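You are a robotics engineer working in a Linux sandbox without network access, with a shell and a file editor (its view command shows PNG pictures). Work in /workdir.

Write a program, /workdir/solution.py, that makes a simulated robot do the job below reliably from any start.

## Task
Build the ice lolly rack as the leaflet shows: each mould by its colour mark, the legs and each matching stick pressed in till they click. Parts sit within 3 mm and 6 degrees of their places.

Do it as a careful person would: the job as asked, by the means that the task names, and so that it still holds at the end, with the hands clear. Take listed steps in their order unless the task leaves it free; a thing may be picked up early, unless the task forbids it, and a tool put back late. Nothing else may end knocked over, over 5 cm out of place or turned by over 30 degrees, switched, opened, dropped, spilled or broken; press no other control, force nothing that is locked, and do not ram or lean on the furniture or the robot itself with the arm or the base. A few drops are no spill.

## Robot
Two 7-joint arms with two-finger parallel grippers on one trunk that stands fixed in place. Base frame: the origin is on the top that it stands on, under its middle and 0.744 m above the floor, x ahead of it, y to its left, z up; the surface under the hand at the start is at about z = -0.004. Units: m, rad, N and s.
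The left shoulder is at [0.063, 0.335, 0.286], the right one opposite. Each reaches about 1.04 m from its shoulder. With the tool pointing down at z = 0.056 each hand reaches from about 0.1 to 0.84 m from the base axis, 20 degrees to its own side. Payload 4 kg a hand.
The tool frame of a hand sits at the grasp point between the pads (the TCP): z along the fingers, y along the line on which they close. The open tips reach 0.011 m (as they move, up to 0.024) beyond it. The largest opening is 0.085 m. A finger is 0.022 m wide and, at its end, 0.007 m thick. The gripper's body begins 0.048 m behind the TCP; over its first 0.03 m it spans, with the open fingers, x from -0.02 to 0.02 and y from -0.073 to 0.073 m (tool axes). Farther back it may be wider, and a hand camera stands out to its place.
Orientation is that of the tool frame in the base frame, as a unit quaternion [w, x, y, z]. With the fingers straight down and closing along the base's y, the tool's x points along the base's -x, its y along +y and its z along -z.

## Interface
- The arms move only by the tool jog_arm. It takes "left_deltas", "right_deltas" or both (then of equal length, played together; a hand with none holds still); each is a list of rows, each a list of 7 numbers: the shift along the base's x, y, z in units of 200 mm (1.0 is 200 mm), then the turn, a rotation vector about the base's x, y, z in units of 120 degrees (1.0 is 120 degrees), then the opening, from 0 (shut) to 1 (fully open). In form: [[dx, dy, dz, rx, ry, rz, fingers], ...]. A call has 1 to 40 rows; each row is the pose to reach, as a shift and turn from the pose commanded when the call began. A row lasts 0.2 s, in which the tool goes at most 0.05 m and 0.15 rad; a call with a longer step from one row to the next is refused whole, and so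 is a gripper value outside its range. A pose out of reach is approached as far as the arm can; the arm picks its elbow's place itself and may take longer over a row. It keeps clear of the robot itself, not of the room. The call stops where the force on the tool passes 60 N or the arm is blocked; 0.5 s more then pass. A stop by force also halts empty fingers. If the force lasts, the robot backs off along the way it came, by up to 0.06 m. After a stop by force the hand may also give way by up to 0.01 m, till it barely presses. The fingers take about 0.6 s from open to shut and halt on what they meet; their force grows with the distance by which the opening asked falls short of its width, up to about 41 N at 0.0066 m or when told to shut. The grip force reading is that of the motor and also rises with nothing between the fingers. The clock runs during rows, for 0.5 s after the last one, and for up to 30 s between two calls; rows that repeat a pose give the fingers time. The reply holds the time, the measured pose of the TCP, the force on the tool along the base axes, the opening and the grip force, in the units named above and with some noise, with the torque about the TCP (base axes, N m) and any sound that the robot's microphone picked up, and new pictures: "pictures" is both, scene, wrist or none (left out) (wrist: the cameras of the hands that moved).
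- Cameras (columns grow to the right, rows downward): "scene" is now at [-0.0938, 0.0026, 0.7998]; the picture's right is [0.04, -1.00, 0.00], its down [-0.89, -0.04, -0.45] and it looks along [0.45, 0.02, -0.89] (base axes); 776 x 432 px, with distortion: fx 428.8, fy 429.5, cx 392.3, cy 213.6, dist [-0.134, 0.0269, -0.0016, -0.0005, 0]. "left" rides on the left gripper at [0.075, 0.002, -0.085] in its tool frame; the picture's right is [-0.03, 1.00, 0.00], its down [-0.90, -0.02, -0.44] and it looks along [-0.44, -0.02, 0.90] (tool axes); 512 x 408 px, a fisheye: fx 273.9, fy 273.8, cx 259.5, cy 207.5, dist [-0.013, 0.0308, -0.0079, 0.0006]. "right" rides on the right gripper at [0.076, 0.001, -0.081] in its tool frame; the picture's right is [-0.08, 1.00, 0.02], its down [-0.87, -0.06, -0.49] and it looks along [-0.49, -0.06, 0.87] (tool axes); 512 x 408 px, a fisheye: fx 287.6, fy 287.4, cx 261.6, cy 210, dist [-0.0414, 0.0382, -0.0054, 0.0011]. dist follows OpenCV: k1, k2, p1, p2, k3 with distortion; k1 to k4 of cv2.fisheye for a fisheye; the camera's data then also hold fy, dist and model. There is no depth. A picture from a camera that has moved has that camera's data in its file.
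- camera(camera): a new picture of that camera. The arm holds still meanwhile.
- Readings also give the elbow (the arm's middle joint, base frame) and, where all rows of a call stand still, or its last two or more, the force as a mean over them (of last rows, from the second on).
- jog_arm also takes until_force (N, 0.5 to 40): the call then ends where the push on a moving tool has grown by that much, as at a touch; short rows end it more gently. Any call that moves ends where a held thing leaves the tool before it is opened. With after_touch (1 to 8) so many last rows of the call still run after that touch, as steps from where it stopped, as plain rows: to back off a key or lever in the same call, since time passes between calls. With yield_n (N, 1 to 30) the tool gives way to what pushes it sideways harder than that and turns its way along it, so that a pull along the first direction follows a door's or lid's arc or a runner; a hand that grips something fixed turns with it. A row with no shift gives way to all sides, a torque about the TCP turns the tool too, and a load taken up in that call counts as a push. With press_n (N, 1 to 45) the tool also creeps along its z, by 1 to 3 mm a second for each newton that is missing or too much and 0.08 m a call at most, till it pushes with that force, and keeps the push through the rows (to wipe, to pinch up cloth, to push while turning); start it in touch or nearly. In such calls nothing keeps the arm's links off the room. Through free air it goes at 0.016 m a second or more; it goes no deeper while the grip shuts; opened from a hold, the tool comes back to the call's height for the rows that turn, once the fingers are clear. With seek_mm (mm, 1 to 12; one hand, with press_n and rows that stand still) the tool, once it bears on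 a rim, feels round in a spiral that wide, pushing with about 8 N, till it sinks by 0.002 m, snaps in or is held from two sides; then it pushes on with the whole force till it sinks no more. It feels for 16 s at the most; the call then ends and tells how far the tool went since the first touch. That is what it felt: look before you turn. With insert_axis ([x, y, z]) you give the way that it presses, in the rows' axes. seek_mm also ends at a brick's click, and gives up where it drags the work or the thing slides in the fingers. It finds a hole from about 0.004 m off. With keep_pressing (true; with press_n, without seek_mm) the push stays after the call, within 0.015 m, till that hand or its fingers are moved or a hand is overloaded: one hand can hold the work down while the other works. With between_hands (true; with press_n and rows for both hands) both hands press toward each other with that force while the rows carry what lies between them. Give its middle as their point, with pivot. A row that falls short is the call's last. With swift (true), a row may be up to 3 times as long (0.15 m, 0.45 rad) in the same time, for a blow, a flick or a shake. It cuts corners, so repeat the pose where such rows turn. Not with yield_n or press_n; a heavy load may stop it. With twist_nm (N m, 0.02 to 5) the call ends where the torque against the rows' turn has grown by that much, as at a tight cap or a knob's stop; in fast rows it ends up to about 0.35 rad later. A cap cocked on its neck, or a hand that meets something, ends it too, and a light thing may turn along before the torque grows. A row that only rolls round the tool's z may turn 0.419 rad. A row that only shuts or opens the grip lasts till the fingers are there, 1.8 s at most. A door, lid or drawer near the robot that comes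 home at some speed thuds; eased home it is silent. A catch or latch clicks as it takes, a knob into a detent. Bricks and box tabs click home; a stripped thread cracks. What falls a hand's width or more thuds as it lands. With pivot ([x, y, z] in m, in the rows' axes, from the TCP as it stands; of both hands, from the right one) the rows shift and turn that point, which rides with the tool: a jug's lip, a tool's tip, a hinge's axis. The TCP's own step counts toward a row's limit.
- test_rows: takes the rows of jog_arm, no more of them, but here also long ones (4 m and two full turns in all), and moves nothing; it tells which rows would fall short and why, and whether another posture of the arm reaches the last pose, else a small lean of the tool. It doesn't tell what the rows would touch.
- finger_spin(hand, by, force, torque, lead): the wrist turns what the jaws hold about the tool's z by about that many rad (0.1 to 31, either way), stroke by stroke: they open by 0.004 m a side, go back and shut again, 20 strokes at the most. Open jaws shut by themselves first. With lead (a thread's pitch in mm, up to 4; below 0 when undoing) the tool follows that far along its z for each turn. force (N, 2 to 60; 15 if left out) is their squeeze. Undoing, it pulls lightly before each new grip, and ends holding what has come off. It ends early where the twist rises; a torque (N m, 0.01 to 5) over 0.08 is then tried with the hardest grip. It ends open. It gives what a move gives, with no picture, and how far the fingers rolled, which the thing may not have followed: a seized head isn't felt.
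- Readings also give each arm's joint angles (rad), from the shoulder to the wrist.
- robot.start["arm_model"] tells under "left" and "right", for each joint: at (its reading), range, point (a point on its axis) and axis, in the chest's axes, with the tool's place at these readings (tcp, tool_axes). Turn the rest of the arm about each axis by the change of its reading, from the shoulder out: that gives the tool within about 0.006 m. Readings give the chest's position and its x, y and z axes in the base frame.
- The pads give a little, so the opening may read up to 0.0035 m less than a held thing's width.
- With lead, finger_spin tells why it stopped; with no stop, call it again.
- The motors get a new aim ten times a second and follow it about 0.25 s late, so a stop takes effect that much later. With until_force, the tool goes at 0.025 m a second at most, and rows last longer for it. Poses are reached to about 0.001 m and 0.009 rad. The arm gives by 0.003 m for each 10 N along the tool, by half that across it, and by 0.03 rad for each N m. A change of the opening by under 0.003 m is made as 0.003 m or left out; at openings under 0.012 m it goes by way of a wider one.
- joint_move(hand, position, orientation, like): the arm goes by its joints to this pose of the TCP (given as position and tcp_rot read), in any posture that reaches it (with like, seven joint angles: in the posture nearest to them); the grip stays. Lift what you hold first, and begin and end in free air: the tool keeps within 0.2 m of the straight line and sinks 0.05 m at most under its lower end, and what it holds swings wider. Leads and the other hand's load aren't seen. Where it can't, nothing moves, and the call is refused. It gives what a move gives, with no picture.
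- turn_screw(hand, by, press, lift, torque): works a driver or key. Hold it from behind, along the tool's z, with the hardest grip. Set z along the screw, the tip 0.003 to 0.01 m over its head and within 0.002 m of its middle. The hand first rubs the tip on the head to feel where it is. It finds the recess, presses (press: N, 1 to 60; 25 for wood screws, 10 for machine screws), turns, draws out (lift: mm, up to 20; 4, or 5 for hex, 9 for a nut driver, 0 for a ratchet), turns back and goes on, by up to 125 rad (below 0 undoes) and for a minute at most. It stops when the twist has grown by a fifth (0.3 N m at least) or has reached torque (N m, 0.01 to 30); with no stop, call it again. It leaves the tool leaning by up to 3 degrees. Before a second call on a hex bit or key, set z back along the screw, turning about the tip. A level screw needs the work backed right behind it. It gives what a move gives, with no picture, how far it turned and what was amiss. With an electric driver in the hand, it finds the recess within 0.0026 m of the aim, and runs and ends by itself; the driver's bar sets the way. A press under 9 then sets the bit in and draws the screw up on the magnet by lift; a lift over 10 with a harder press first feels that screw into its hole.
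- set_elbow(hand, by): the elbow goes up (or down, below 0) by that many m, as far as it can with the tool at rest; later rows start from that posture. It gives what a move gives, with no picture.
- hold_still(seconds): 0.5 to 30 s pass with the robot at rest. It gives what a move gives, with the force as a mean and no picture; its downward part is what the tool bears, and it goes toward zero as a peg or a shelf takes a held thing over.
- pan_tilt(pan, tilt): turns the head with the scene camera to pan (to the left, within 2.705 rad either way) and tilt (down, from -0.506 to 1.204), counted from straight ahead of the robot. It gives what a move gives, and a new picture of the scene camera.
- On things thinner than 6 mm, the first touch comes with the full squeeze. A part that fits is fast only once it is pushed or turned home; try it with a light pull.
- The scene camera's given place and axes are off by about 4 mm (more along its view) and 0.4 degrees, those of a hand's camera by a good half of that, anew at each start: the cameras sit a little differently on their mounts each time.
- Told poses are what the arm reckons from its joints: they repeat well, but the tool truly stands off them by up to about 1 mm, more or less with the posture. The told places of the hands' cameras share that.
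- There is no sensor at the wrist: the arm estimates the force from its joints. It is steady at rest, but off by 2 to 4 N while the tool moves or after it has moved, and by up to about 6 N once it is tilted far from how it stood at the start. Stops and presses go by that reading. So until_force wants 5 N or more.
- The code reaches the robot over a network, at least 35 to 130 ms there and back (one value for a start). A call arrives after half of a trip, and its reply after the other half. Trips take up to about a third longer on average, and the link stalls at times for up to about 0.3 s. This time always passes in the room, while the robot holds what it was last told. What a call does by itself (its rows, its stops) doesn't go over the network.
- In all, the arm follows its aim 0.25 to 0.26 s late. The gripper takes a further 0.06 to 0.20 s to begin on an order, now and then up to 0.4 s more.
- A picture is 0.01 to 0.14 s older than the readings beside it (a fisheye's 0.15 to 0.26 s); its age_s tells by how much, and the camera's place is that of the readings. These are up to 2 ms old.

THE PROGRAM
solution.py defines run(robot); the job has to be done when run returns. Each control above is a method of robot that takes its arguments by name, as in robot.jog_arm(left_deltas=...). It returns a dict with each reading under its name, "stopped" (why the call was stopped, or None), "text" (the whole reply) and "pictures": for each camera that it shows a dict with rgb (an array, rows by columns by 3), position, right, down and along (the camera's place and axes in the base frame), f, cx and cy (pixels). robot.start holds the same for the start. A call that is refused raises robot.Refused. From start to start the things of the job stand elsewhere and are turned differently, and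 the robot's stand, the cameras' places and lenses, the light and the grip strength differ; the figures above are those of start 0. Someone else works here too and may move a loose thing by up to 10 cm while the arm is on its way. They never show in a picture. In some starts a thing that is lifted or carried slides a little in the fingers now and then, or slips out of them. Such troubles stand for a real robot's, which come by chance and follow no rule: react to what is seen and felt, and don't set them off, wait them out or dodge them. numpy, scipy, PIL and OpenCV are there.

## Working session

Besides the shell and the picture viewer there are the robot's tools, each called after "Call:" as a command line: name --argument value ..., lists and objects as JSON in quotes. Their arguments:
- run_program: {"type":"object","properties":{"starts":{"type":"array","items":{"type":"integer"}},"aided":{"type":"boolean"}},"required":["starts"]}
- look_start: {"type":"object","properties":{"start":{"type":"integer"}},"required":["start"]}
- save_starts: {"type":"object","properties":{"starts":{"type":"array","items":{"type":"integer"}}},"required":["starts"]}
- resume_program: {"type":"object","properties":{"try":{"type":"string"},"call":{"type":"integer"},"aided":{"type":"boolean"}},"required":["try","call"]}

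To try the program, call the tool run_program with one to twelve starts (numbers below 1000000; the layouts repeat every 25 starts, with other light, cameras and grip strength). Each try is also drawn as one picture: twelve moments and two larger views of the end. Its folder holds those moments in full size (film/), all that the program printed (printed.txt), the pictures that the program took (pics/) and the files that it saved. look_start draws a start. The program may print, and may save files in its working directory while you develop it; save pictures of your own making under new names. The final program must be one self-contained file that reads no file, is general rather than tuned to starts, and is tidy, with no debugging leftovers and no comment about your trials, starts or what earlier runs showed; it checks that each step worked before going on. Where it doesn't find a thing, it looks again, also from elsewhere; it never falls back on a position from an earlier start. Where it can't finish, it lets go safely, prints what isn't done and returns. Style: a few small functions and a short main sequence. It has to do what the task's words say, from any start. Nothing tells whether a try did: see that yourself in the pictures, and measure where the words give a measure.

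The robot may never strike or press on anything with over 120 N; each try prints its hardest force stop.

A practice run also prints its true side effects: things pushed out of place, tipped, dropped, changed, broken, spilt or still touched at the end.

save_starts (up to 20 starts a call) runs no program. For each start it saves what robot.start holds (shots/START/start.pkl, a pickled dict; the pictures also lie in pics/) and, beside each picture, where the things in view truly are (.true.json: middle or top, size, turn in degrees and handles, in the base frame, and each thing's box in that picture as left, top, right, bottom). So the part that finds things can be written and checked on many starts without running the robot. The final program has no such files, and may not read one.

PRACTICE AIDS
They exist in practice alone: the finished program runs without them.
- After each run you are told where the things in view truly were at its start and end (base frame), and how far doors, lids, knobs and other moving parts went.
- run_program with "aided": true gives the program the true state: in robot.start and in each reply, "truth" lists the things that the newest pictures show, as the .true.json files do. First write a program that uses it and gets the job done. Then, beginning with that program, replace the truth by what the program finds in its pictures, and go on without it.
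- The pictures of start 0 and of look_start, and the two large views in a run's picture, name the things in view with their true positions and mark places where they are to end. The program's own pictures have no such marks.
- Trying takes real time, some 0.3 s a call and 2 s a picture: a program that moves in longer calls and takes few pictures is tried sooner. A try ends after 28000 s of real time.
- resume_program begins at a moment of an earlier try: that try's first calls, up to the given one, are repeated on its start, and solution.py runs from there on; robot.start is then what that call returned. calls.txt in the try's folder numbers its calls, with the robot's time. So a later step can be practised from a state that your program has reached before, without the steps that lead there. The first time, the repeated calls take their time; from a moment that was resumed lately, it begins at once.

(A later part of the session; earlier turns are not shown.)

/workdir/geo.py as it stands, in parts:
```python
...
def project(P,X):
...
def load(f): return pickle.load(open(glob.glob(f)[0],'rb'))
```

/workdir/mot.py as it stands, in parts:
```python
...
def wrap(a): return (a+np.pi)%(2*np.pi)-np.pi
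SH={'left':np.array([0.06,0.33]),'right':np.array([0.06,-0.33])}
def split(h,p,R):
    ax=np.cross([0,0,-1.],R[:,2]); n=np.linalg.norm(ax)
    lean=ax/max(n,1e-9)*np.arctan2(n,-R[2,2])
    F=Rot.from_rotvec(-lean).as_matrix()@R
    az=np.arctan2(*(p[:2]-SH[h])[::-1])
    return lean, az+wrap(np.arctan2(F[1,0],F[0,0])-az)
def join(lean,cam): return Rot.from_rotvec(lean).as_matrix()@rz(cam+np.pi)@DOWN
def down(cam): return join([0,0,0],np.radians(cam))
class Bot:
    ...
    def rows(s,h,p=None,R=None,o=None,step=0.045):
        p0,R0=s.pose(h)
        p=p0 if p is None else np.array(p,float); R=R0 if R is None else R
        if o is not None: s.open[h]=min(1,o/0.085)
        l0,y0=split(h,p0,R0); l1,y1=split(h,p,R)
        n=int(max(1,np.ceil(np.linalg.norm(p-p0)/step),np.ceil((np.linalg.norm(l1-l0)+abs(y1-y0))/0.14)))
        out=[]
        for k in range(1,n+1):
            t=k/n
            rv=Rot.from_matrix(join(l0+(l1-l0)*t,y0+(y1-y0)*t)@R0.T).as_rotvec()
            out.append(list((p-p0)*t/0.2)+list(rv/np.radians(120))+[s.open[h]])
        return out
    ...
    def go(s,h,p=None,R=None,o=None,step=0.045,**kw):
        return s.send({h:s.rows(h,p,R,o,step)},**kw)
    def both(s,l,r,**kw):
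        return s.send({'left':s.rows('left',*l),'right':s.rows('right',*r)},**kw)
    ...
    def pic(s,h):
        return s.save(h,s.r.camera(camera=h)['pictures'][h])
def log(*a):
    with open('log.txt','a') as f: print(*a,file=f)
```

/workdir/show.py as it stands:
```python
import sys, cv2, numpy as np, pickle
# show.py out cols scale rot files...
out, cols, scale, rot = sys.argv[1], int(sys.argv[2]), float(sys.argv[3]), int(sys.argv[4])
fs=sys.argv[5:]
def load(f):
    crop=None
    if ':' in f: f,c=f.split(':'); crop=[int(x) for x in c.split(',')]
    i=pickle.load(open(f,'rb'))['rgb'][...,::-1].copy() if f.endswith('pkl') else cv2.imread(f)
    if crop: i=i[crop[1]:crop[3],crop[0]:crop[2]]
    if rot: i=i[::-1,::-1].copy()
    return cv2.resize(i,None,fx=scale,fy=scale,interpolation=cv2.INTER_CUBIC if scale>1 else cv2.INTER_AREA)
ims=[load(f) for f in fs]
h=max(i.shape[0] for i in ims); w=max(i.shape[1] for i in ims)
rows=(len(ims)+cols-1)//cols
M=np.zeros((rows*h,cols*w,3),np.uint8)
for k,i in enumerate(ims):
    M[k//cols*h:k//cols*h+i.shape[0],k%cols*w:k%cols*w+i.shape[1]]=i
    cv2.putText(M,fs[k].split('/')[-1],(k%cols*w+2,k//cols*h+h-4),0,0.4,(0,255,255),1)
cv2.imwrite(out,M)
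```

```bash
cd /workdir; ls runs; ls runs/007_start101
```

```text
004_start6
005_start0
006_start100
006_start109
006_start113
007_start101
007_start102
007_start103
007_start104
007_start105
007_start106
007_start107
007_start108
007_start110
007_start111
007_start112
008_start114
008_start115
008_start116
008_start117
008_start118
008_start119
008_start120
008_start121
008_start122
008_start123
008_start124
calls.txt
film
film.png
log.txt
p000_left.pkl
p001_right.pkl
p002_right.pkl
p003_left.pkl
p004_right.pkl
p005_left.pkl
p006_right.pkl
p007_left.pkl
p008_right.pkl
p009_left.pkl
p010_right.pkl
p011_left.pkl
p012_right.pkl
p013_left.pkl
p014_right.pkl
p015_left.pkl
p016_right.pkl
p017_left.pkl
p018_right.pkl
pics
printed.txt
solution.py
```

```bash
cd /workdir; for s in 114 117 122; do cat runs/008_start$s/printed.txt | head -3; head -2 runs/008_start$s/log.txt; python3 -c "
from geo import *
print(load('runs/008_start$s/p000*')['q'],load('runs/008_start$s/p001*')['q'])"; done
python3 - <<'E'
from geo import *
ims=[]
for s in range(100,125):
    if s in (114,117,122): continue
    P=load(f'runs/00[678]_start{s}/p01[23]_left*')
    i=P['rgb'][:300,:,::-1].copy(); i=cv2.resize(i,None,fx=0.8,fy=0.8,interpolation=cv2.INTER_AREA); cv2.putText(i,str(s),(3,15),0,0.6,(0,0,255),2); ims.append(i)
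ims+=[ims[0]*0]*2
cv2.imwrite('v/m.png',np.vstack([np.hstack(ims[i:i+4]) for i in range(0,24,4)]))
E
```

```text
[([0.66, 1.1, 2.21, 1.7, -0.94, 2.05, -3.06], [0.37, 0.11, 0.47], 0.1251), ([0.17, 0.23, -0.25, 1.61, 0.05, 1.31, 1.35], [0.15, -0.32, 0.7], 0.1229)]
[([0.67, 1.1, 2.21, 1.71, -0.94, 2.05, -3.06], [0.37, 0.11, 0.47], 0.2157), ([0.2, 0.22, -0.23, 1.62, 0.05, 1.31, 1.2], [0.15, -0.32, 0.7], 0.1351)]
[0.969, 0.415, 1.286, 1.714, -0.41, 1.325, -2.745] [0.188, 0.426, -0.527, 1.471, 0.216, 1.304, 2.407]
[([-0.8, 1.22, -2.12, 1.64, 1.13, 2.05, 3.06], [0.32, 0.62, 0.44], 0.1459), ([-0.07, 0.2, -0.48, 1.57, 0.09, 1.39, 1.62], [0.14, -0.34, 0.7], 0.0934)]
[([-0.79, 1.21, -2.12, 1.66, 1.12, 2.05, 3.06], [0.32, 0.62, 0.44], 0.2282), ([-0.05, 0.19, -0.47, 1.58, 0.09, 1.39, 1.48], [0.14, -0.34, 0.7], 0.1416)]
[-0.763, 0.665, -1.292, 1.621, 0.653, 1.36, 2.524] [-0.079, 0.307, -0.693, 1.492, 0.197, 1.414, 2.519]
[([2.16, -1.1, 0.94, 1.7, 0.94, 2.05, 3.06], [0.27, 0.63, 0.48], 0.1079), ([0.64, 0.17, 0.1, 1.58, -0.02, 1.38, 1.51], [0.12, -0.29, 0.7], 0.1752)]
[([2.18, -1.09, 0.93, 1.73, 0.93, 2.04, 3.07], [0.28, 0.63, 0.48], 0.2013), ([0.65, 0.17, 0.1, 1.59, -0.02, 1.39, 1.37], [0.12, -0.29, 0.7], 0.0652)]
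[1.99, -0.581, 1.449, 1.724, 0.576, 1.51, 2.539] [0.681, 0.3, -0.103, 1.431, 0.03, 1.414, 2.358]
```

View /workdir/v/m.png

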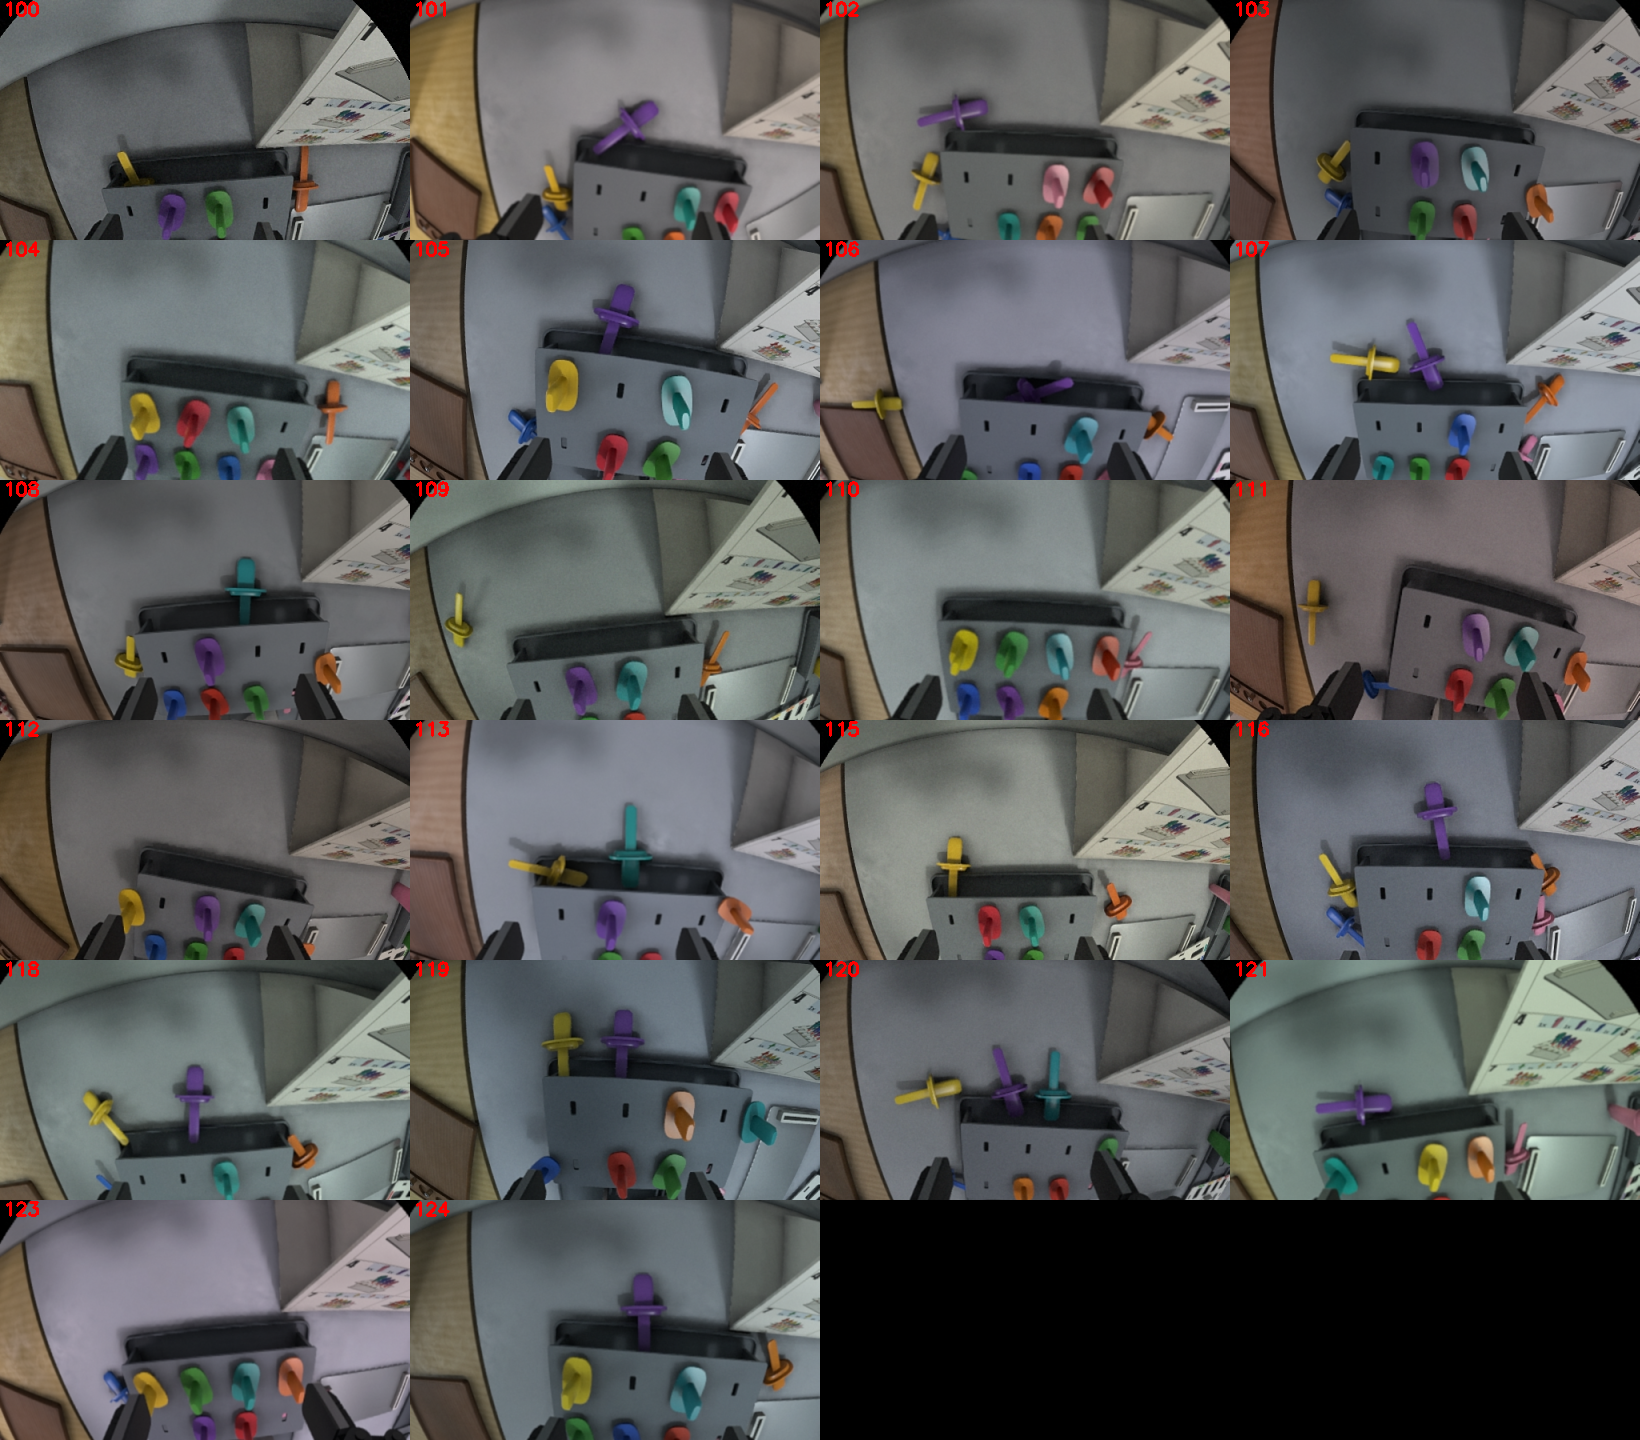

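```bash
cd /workdir
python3 - <<'E'
from geo import *
ims=[]
for s in range(100,125):
    if s in (114,117,122,104,110,112): continue
    P=load(f'runs/00[678]_start{s}/p00[67]_left*')
    i=P['rgb'][60:380,20:-20,::-1][::-1,::-1].copy(); i=cv2.resize(i,None,fx=0.75,fy=0.75,interpolation=cv2.INTER_AREA); cv2.putText(i,str(s),(3,15),0,0.6,(0,0,255),2); ims.append(i)
ims+=[ims[0]*0]*2
cv2.imwrite('v/m.png',np.vstack([np.hstack(ims[i:i+4]) for i in range(0,20,4)]))
E
```

```text
(no output)
```

View /workdir/v/m.png

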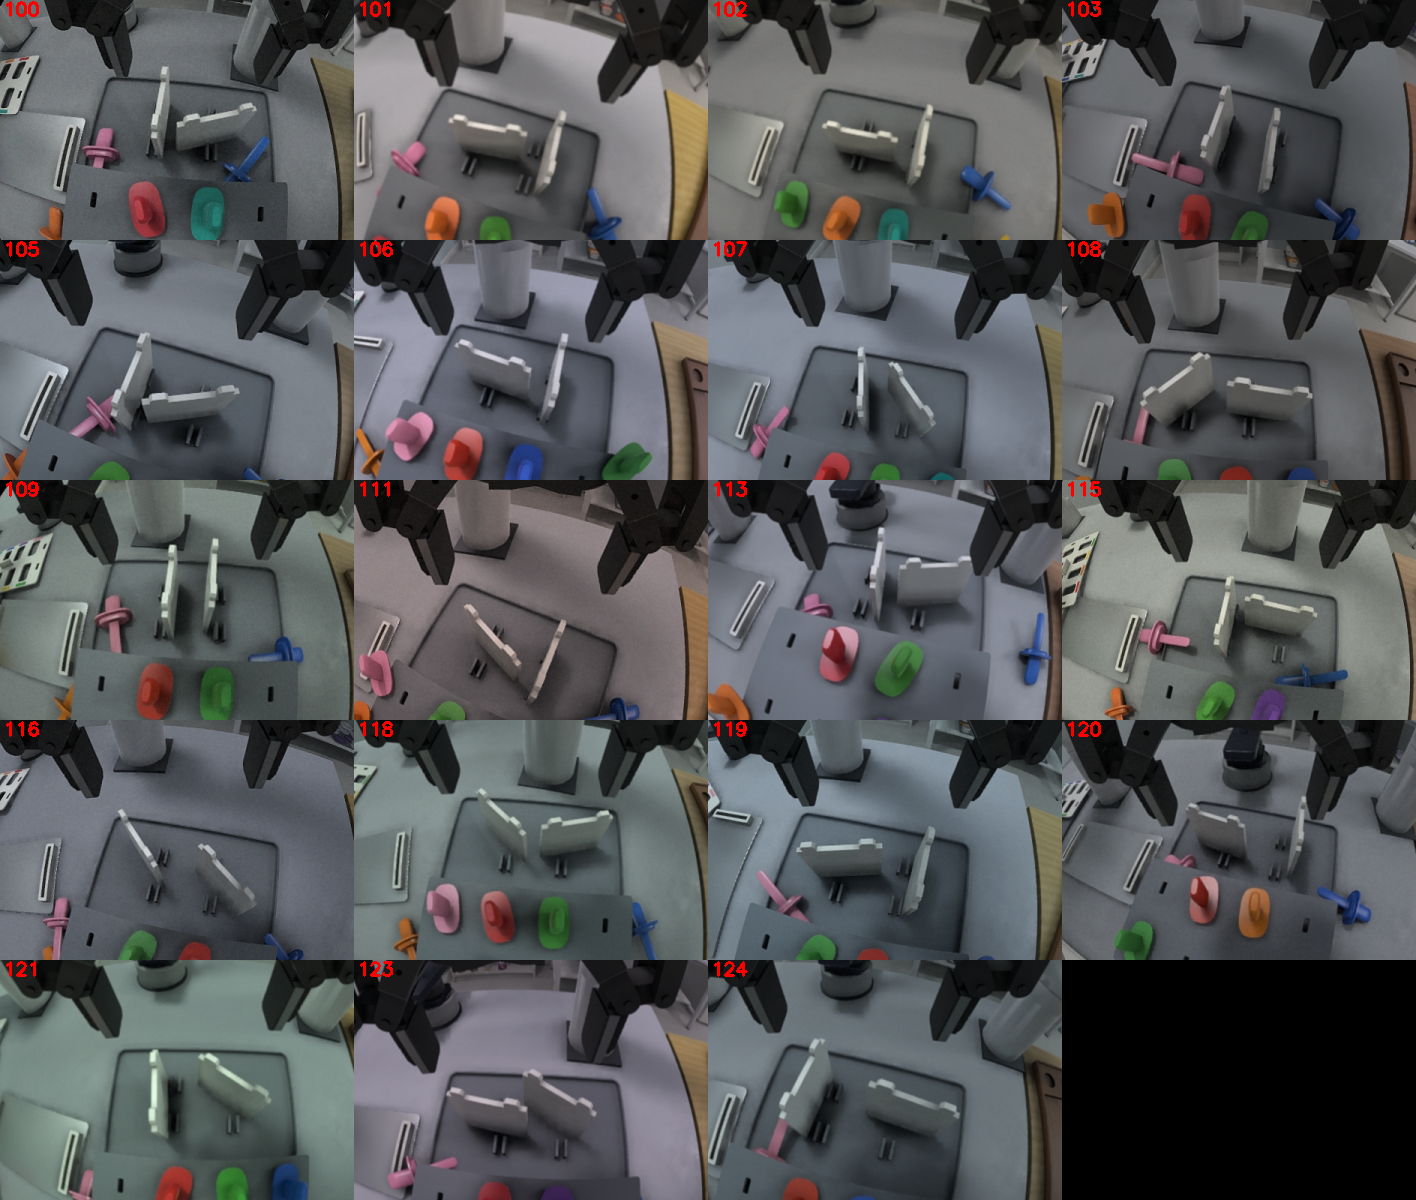

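```bash
cd /workdir; cat > colstat.py <<'E'
from geo import *
import collections
def balanced(rgb):
    f=rgb.astype(np.float32); px=f[::4,::4].reshape(-1,3); px=px[px.mean(1)>60]
    g=np.median(px/px.mean(1,keepdims=True),0)
    return f/g/255
D=collections.defaultdict(list)
for s in range(100,125):
    if s in (114,117,122): continue
    for f in sorted(glob.glob(f'runs/00[678]_start{s}/p0*.pkl')):
        P=load(f); hsv=cv2.cvtColor(cv2.GaussianBlur(balanced(P['rgb']),(0,0),1),cv2.COLOR_RGB2HSV)
        for t in P['truth']:
            c,k=t['name'].split()
            if c=='rack': continue
            X=np.array(t['centre'])+[0,0,0.03 if t['tilt']<10 else 0]
            if np.linalg.norm(X-P['position'])>0.35: continue
            u,v=project(P,X).round().astype(int)
            if not(10<u<500 and 10<v<230): continue
            h,sa,va=hsv[v,u]
            if sa<0.2: continue
            D[c,k,s].append(((h+60)%360-60,sa,va))
for c in 'pink red orange yellow green teal blue purple'.split():
    for k in ('mould','stick'):
        m=np.array([np.median(v,0) for (a,b,s),v in D.items() if a==c and b==k and len(v)>1])
        if len(m): print(c,k,len(m),'H',np.percentile(m[:,0],[0,10,50,90,100]).round(),'S',np.percentile(m[:,1],[0,50,100]).round(2),'V',np.percentile(m[:,2],[0,50,100]).round(2))
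E
python3 colstat.py; python3 - <<'E'
from geo import *
A=[]
for s in range(100,125):
    for n in ('p000*','p001*'):
        P=load(f'runs/00[678]_start{s}/{n}'); p,R=P['tool']
        A.append(np.r_[R.T@(P['position']-p),R.T@P['along'],P['f'],P['rgb'].shape[:2]])
A=np.array(A); np.set_printoptions(suppress=True,precision=4); print(A.min(0)); print(A.max(0)); print(A.mean(0))
E
```

```text
pink mould 22 H [-22. -22. -16. -12.  -8.] S [0.31 0.49 0.69] V [0.07 0.21 0.48]
red mould 21 H [-6. -4.  0.  7.  9.] S [0.84 0.93 0.99] V [0.05 0.16 0.29]
red stick 22 H [-4. -4.  1.  6. 10.] S [0.65 0.78 0.87] V [0.38 0.49 0.65]
orange mould 21 H [15. 17. 21. 26. 27.] S [0.8  0.89 0.99] V [0.13 0.23 0.41]
orange stick 20 H [19. 20. 22. 26. 30.] S [0.66 0.79 0.94] V [0.46 0.57 0.78]
yellow mould 14 H [41. 42. 44. 48. 50.] S [0.74 0.9  0.97] V [0.13 0.26 0.45]
yellow stick 17 H [43. 43. 46. 48. 52.] S [0.59 0.78 0.9 ] V [0.3  0.59 0.75]
green mould 22 H [109. 109. 113. 119. 124.] S [0.55 0.74 0.86] V [0.09 0.12 0.3 ]
green stick 21 H [105. 108. 110. 116. 118.] S [0.49 0.57 0.66] V [0.31 0.38 0.57]
teal mould 15 H [170. 175. 179. 184. 187.] S [0.58 0.84 0.98] V [0.06 0.14 0.24]
teal stick 14 H [171. 171. 176. 183. 185.] S [0.54 0.74 0.82] V [0.29 0.35 0.49]
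blue mould 17 H [218. 219. 223. 227. 229.] S [0.65 0.86 0.96] V [0.06 0.13 0.32]
purple mould 21 H [263. 268. 273. 275. 276.] S [0.52 0.71 0.89] V [0.05 0.11 0.3 ]
[  0.0723  -0.0067  -0.0871  -0.5017  -0.0686   0.864  261.2    408.
 512.    ]
[  0.0852   0.0059  -0.0796  -0.3513   0.0657   0.935  296.8    408.
 512.    ]
[  0.0798  -0.0004  -0.0829  -0.4263  -0.0034   0.9021 276.496  408.
 512.    ]
```

```bash
cd /workdir
python3 - <<'E'
s=open('mot.py').read()
s=s.replace("l0,y0=split(h,p0,R0); l1,y1=split(h,p,R)","""l0,y0=split(h,p0,R0); l1,y1=split(h,p,R)
        g=np.arctan2(*(p0[:2]-SH[h])[::-1])+s.last[h+'_joint angles'][6]*(1 if h=='right' else -1); y0=g+wrap(y0-g)""")
open('mot.py','w').write(s)
E
cat > solution.py <<'E'
import sys; sys.path.insert(0,'/workdir')
from mot import *
def run(robot):
    b=Bot(robot)
    def G(h,*a,**k):
        b.go(h,*a,hold=k.pop('hold',2),**k); L=b.last
        log(b.n,h,L[h+'_position'],L[h+'_opening'],L[h+'_grip_force'],L[h+'_joint angles'],L[h+'_elbow'],L[h+'_ft_force'])
    b.both(([0.365,0.2,0.25],down(24)),([0.4,-0.3,0.3],down(0)))
    G('left',[0.365,0.201,0.17],down(24),0.05); b.pic('left')
    G('left',[0.365,0.201,0.112],down(24),0.05); b.pic('left')
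    G('left',o=0); b.pic('left')
    G('left',[0.365,0.201,0.25]); b.pic('left')
    G('left',[0.38,0.0,0.34],down(0))
    G('right',[0.38,-0.15,0.26],join([1.57,0,0],1.57)); b.pic('right')
    G('right',[0.38,-0.045,0.25])
    for a in (0,45,90):
        G('left',None,down(a)); b.pic('right')
    G('left',[0.38,0.12,0.2],down(0)); b.pic('right')
    G('left',None,down(-90)); b.pic('right')
    G('left',[0.365,0.201,0.25],down(8)); G('left',[0.365,0.201,0.115],until_force=8); G('left',o=0.04); G('left',[0.365,0.201,0.2])
    G('left',[0.244,0.188,0.17],down(6)); b.pic('left')
    G('left',[0.244,0.188,0.09]); b.pic('left')
    G('left',o=0); b.pic('left')
    G('left',[0.244,0.188,0.3]); b.pic('left')
    G('left',[0.38,0.02,0.34],down(0))
    for a in (0,30,80):
        G('left',None,down(a)); b.pic('right')
    G('left',[0.244,0.188,0.3],down(6)); G('left',[0.244,0.188,0.091]); G('left',o=0.085); G('left',[0.3,0.2,0.3])
    G('right',[0.423,-0.328,0.25],down(7),0.05); G('right',[0.423,-0.328,0.17]); b.pic('right')
    G('right',[0.423,-0.328,0.108]); b.pic('right'); G('right',o=0.0); b.pic('right')
    G('right',[0.423,-0.328,0.3]); b.pic('right')
    G('right',[0.38,0,0.35],down(0))
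    G('left',[0.38,0.15,0.26],join([-1.57,0,0],-1.57)); G('left',[0.38,0.045,0.25])
    for a in (0,-45,-90):
        G('right',None,down(a)); b.pic('left')
E
```

```text
(no output)
```

Call:
run_program --starts '[0]' --aided true

```text
start 0: the program ran to its end; ended at 96 s after 64 calls; force stops 0; side effects: lo green is still touched; pressed on wallx- with the arm or base; picture: runs/009_start0/film.png
truly, at the start (base frame, m): rack plate middle [0.238, -0.272, 0.025], turned -77.0 degrees; red mould middle [0.574, -0.317, 0.05], turned -77.0 degrees; orange mould middle [0.43, -0.391, 0.055], turned -86.0 degrees; yellow mould middle [0.533, -0.517, 0.05], turned -34.0 degrees; green mould middle [0.423, -0.328, 0.055], turned 97.0 degrees; teal mould middle [0.463, -0.529, 0.05], turned -60.0 degrees; blue mould middle [0.587, -0.429, 0.05], turned -173.0 degrees; purple mould middle [0.415, -0.264, 0.055], turned 97.0 degrees; pink mould middle [0.498, -0.254, 0.055], turned 85.0 degrees; rack leg middle [0.25, 0.257, 0.054], turned 26.0 degrees; rack leg middle [0.244, 0.188, 0.054], turned 96.0 degrees; red stick middle [0.365, 0.201, 0.066], turned -66.0 degrees; orange stick middle [0.467, 0.065, 0.011], turned -29.0 degrees; yellow stick middle [0.458, 0.343, 0.022], turned -168.0 degrees; green stick middle [0.448, 0.211, 0.066], turned -78.0 degrees; teal stick middle [0.358, 0.264, 0.066], turned 97.0 degrees
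truly, at the end (base frame, m): rack plate middle [0.238, -0.272, 0.025], turned -77.0 degrees; red mould middle [0.574, -0.317, 0.05], turned -77.0 degrees; orange mould middle [0.43, -0.391, 0.055], turned -86.0 degrees; yellow mould middle [0.533, -0.517, 0.05], turned -34.0 degrees; green mould middle [0.38, 0.002, 0.297], turned 0.0 degrees; teal mould middle [0.463, -0.529, 0.05], turned -60.0 degrees; blue mould middle [0.587, -0.429, 0.05], turned -173.0 degrees; purple mould middle [0.415, -0.264, 0.055], turned 97.0 degrees; pink mould middle [0.498, -0.254, 0.055], turned 85.0 degrees; rack leg middle [0.25, 0.257, 0.054], turned 26.0 degrees; rack leg middle [0.245, 0.188, 0.054], turned 96.0 degrees; red stick middle [0.365, 0.201, 0.066], turned -82.0 degrees; orange stick middle [0.467, 0.065, 0.011], turned -29.0 degrees; green stick middle [0.448, 0.211, 0.066], turned -78.0 degrees; teal stick middle [0.358, 0.264, 0.066], turned 97.0 degrees; blue stick middle [0.287, 0.314, 0.022], turned -30.0 degrees
STOP stopped in row 21 (right hand): the arm was blocked (upper arm on something outside); the commanded pose is now the measured one
```

```bash
cd /workdir; R=runs/009_start0; cut -c1-150 $R/log.txt | sed -n '3p;6,7p;19p;33p;36,37p'; python3 show.py v/m.png 5 0.66 0 $R/p*.pkl
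```

```text
2 left [0.3655, 0.201, 0.1119] 0.0112 41.1 [0.714, 0.379, 0.408, 2.175, -0.255, 0.632, -0.55] [0.183, 0.231, 0.6761] [0.1, 0.0, -2.0]
4 right [0.383, -0.1743, 0.2656] 0.0852 0.1 [-1.122, 0.927, -1.087, 2.136, -0.661, 0.864, 2.004] [0.1971, -0.6341, 0.5429] [-0.4, 1.4, 2.4]
5 right [0.3795, -0.0455, 0.2502] 0.0852 0.0 [-0.824, 1.096, -1.26, 2.248, -0.929, 0.363, 2.143] [0.305, -0.609, 0.4841] [0.8, 2.2, 1.0]
12 left [0.2446, 0.1877, 0.0906] 0.0064 40.1 [0.782, 0.272, 0.159, 2.48, -0.113, 0.396, -0.628] [0.1447, 0.253, 0.6911] [0.5, -0.9, -1.3]
20 right [0.4232, -0.328, 0.3004] 0.0341 40.7 [-0.358, 0.175, -0.428, 1.707, 0.075, 1.276, 0.04] [0.1241, -0.36, 0.7011] [1.1, 1.2, -1.0]
21 left [0.3798, 0.045, 0.2507] 0.0852 0.0 [-0.553, 1.004, -0.661, 2.262, -1.396, 1.033, 3.061] [0.356, 0.5208, 0.5149] [0.4, 1.4, -0.1]
21 right [0.3801, -0.0, 0.3496] 0.0341 40.4 [0.422, 0.422, -0.613, 1.264, 0.241, 1.532, -1.002] [0.2171, -0.2671, 0.671] [0.4, 0.5, -1.2]
```

View /workdir/v/m.png

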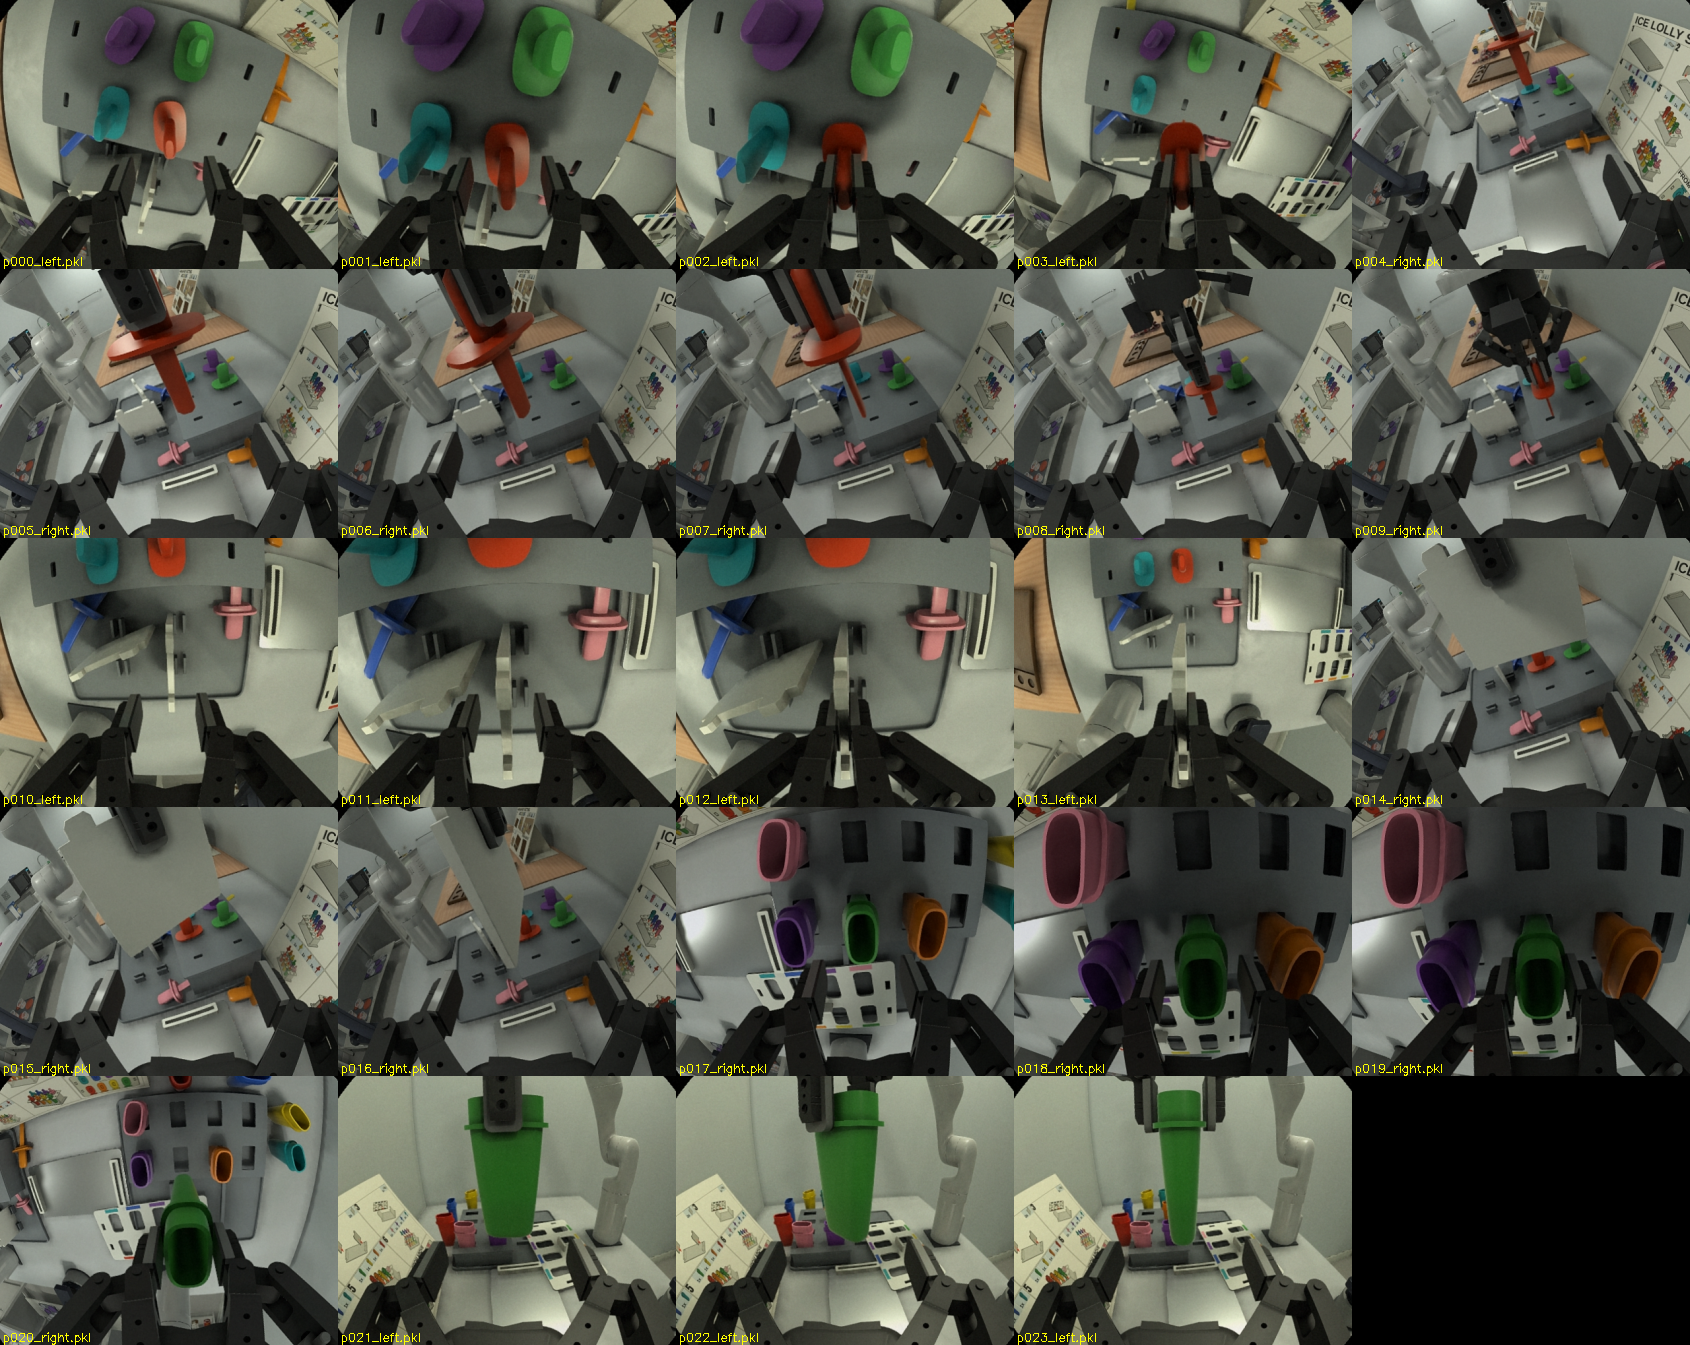

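```bash
cd /workdir
python3 - <<'E'
from geo import *
def side(f,o,u,half,z0,z1,res=0.00025):
    P=load(f); a=np.arange(-half,half,res); z=np.arange(z1,z0,-res)
    X=np.array(o)+a[None,:,None]*np.array(u)+z[:,None,None]*np.array([0,0,1.])
    uv=project(P,X).astype(np.float32); i=cv2.remap(P['rgb'],uv[...,0],uv[...,1],cv2.INTER_CUBIC)[...,::-1].copy()
    i=np.clip(i*1.5,0,255).astype(np.uint8); j=i.copy()
    for k in range(0,len(z),40): cv2.line(j,(0,k),(2000,k),(0,255,255),1); cv2.putText(i,f'{z[k]*1000:.0f}',(0,k+10),0,0.35,(255,255,255),1)
    for k in range(0,len(a),40): cv2.line(j,(k,0),(k,2000),(0,255,255),1)
    return cv2.addWeighted(i,0.75,j,0.25,0)
R='runs/009_start0/'
ims=[side(R+'p005*',[.38,0,.34],[1,0,0],0.04,-0.11,0.02),side(R+'p014*',[.38,0.017,.34],[1,0,0],0.06,-0.11,0.02),side(R+'p021*',[.38,0,.35],[1,0,0],0.04,-0.11,0.02),side(R+'p023*',[.38,0.02,.35],[1,0,0],0.03,-0.11,0.02)]
cv2.imwrite('v/m.png',np.hstack(ims))
E
```

```text
(no output)
```

View /workdir/v/m.png

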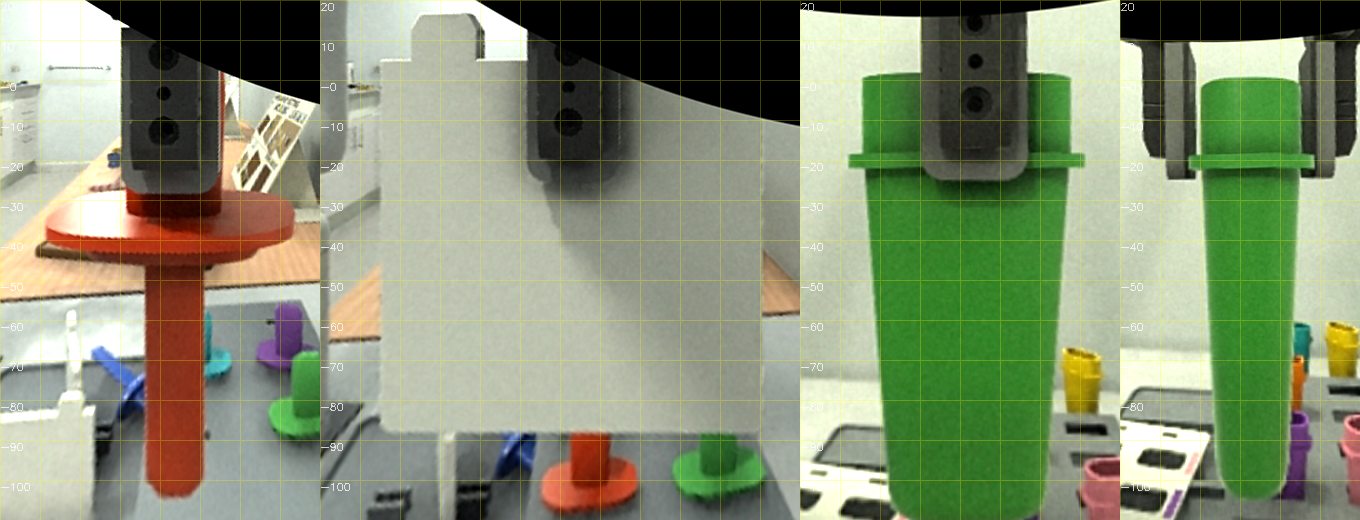

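```bash
cd /workdir
python3 - <<'E'
from geo import *
def top(f,c,yaw,z,s,hx,hy,res):
    P=load(f); a=np.arange(-hx,hx,res); b=np.arange(hy,-hy,-res); y=np.radians(yaw); u=np.array([np.cos(y),np.sin(y),0]); v=np.array([-u[1],u[0],0])
    X=np.array([*c,z])+s*(a[None,:,None]*u+b[:,None,None]*v)
    uv=project(P,X).astype(np.float32); i=cv2.remap(P['rgb'],uv[...,0],uv[...,1],cv2.INTER_CUBIC)[...,::-1].copy()
    j=i.copy(); st=int(round(0.02/res))
    for k in range(0,len(b),st): cv2.line(j,(0,k),(2000,k),(0,255,255),1); cv2.putText(i,f'{b[k]*1000:.0f}',(0,k+10),0,0.35,(0,0,255),1)
    for k in range(0,len(a),st): cv2.line(j,(k,0),(k,2000),(0,255,255),1); cv2.putText(i,f'{a[k]*1000:.0f}',(k,20),0,0.35,(0,0,255),1)
    return cv2.addWeighted(i,0.8,j,0.2,0)
a=top('runs/007_start105/p007*',[0.192,-0.4995],-90,0.0133,1.076,0.14,0.08,0.0004)
b=top('runs/005_start0/p007*',[0.358,-0.07],-80,0.009,1.072,0.14,0.08,0.0004)
c=top('runs/005_start0/p014*',[0.403,0.237],-83,0.073,1.072,0.14,0.08,0.0004)
P=load('runs/009_start0/p008*')['rgb'][0:160,120:400,::-1]; d=cv2.resize(np.clip(P*2.,0,255).astype(np.uint8),(a.shape[1],a.shape[0]))
cv2.imwrite('v/m.png',np.vstack([np.hstack([a,b]),np.hstack([c,d])]))
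E
```

```text
(no output)
```

View /workdir/v/m.png

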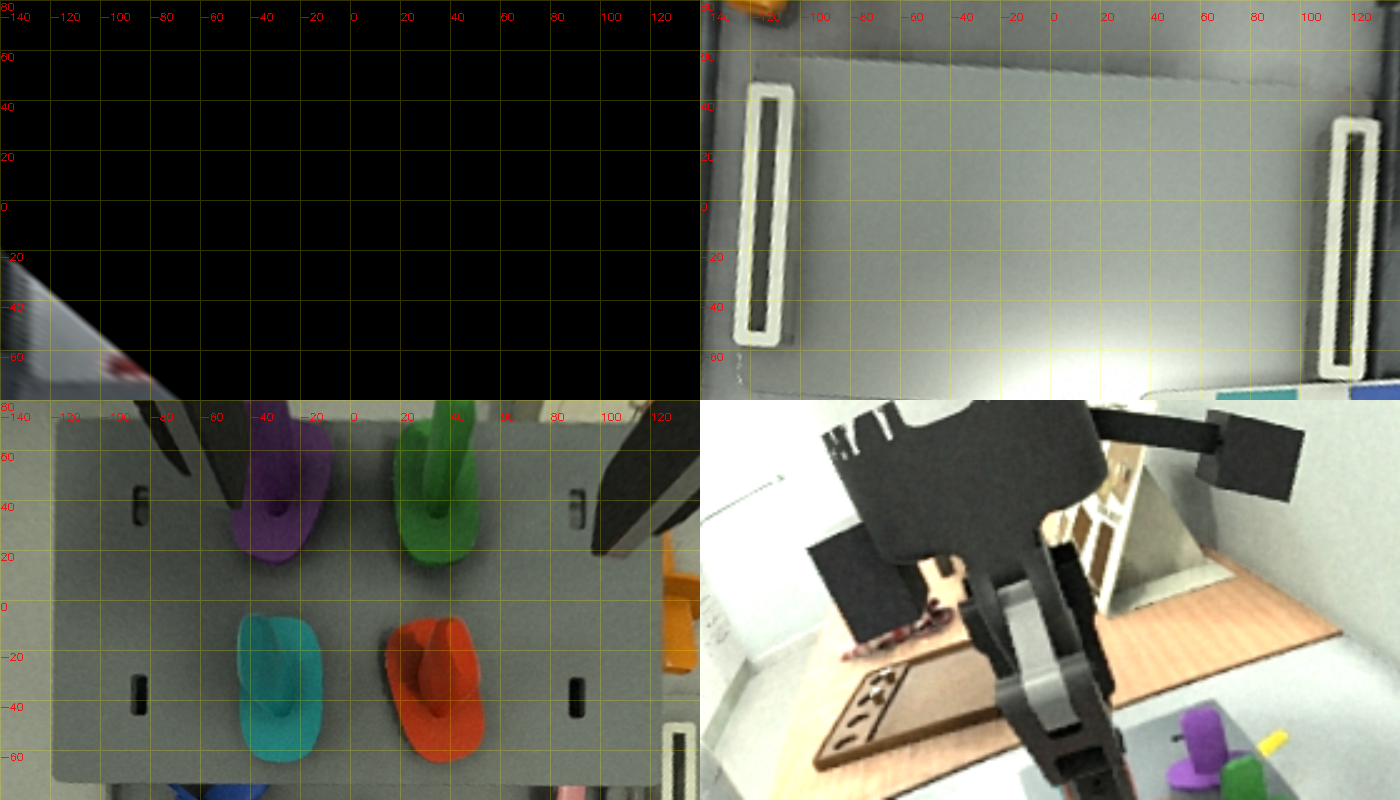

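```bash
cd /workdir
python3 - <<'E'
from geo import *
def top(f,c,yaw,z,s,hx,hy,res):
    P=load(f); a=np.arange(-hx,hx,res); b=np.arange(hy,-hy,-res); y=np.radians(yaw); u=np.array([np.cos(y),np.sin(y),0]); v=np.array([-u[1],u[0],0])
    X=np.array([*c,z])+s*(a[None,:,None]*u+b[:,None,None]*v)
    uv=project(P,X).astype(np.float32); i=cv2.remap(P['rgb'],uv[...,0],uv[...,1],cv2.INTER_CUBIC)[...,::-1].copy()
    j=i.copy(); st=int(round(0.01/res))
    for k in range(0,len(b),st): cv2.line(j,(0,k),(2000,k),(0,255,255),1); cv2.putText(i,f'{b[k]*1000:.0f}',(0,k+10),0,0.35,(0,0,255),1)
    for k in range(0,len(a),st): cv2.line(j,(k,0),(k,2000),(0,255,255),1); cv2.putText(i,f'{a[k]*1000:.0f}',(k,20),0,0.35,(0,0,255),1)
    return cv2.addWeighted(i,0.8,j,0.2,0)
cv2.imwrite('v/m.png',top('runs/007_start105/p00[67]_right*',[0.192,-0.4995],-90,0.0133,1.076,0.14,0.08,0.00025))
E
```

```text
(no output)
```

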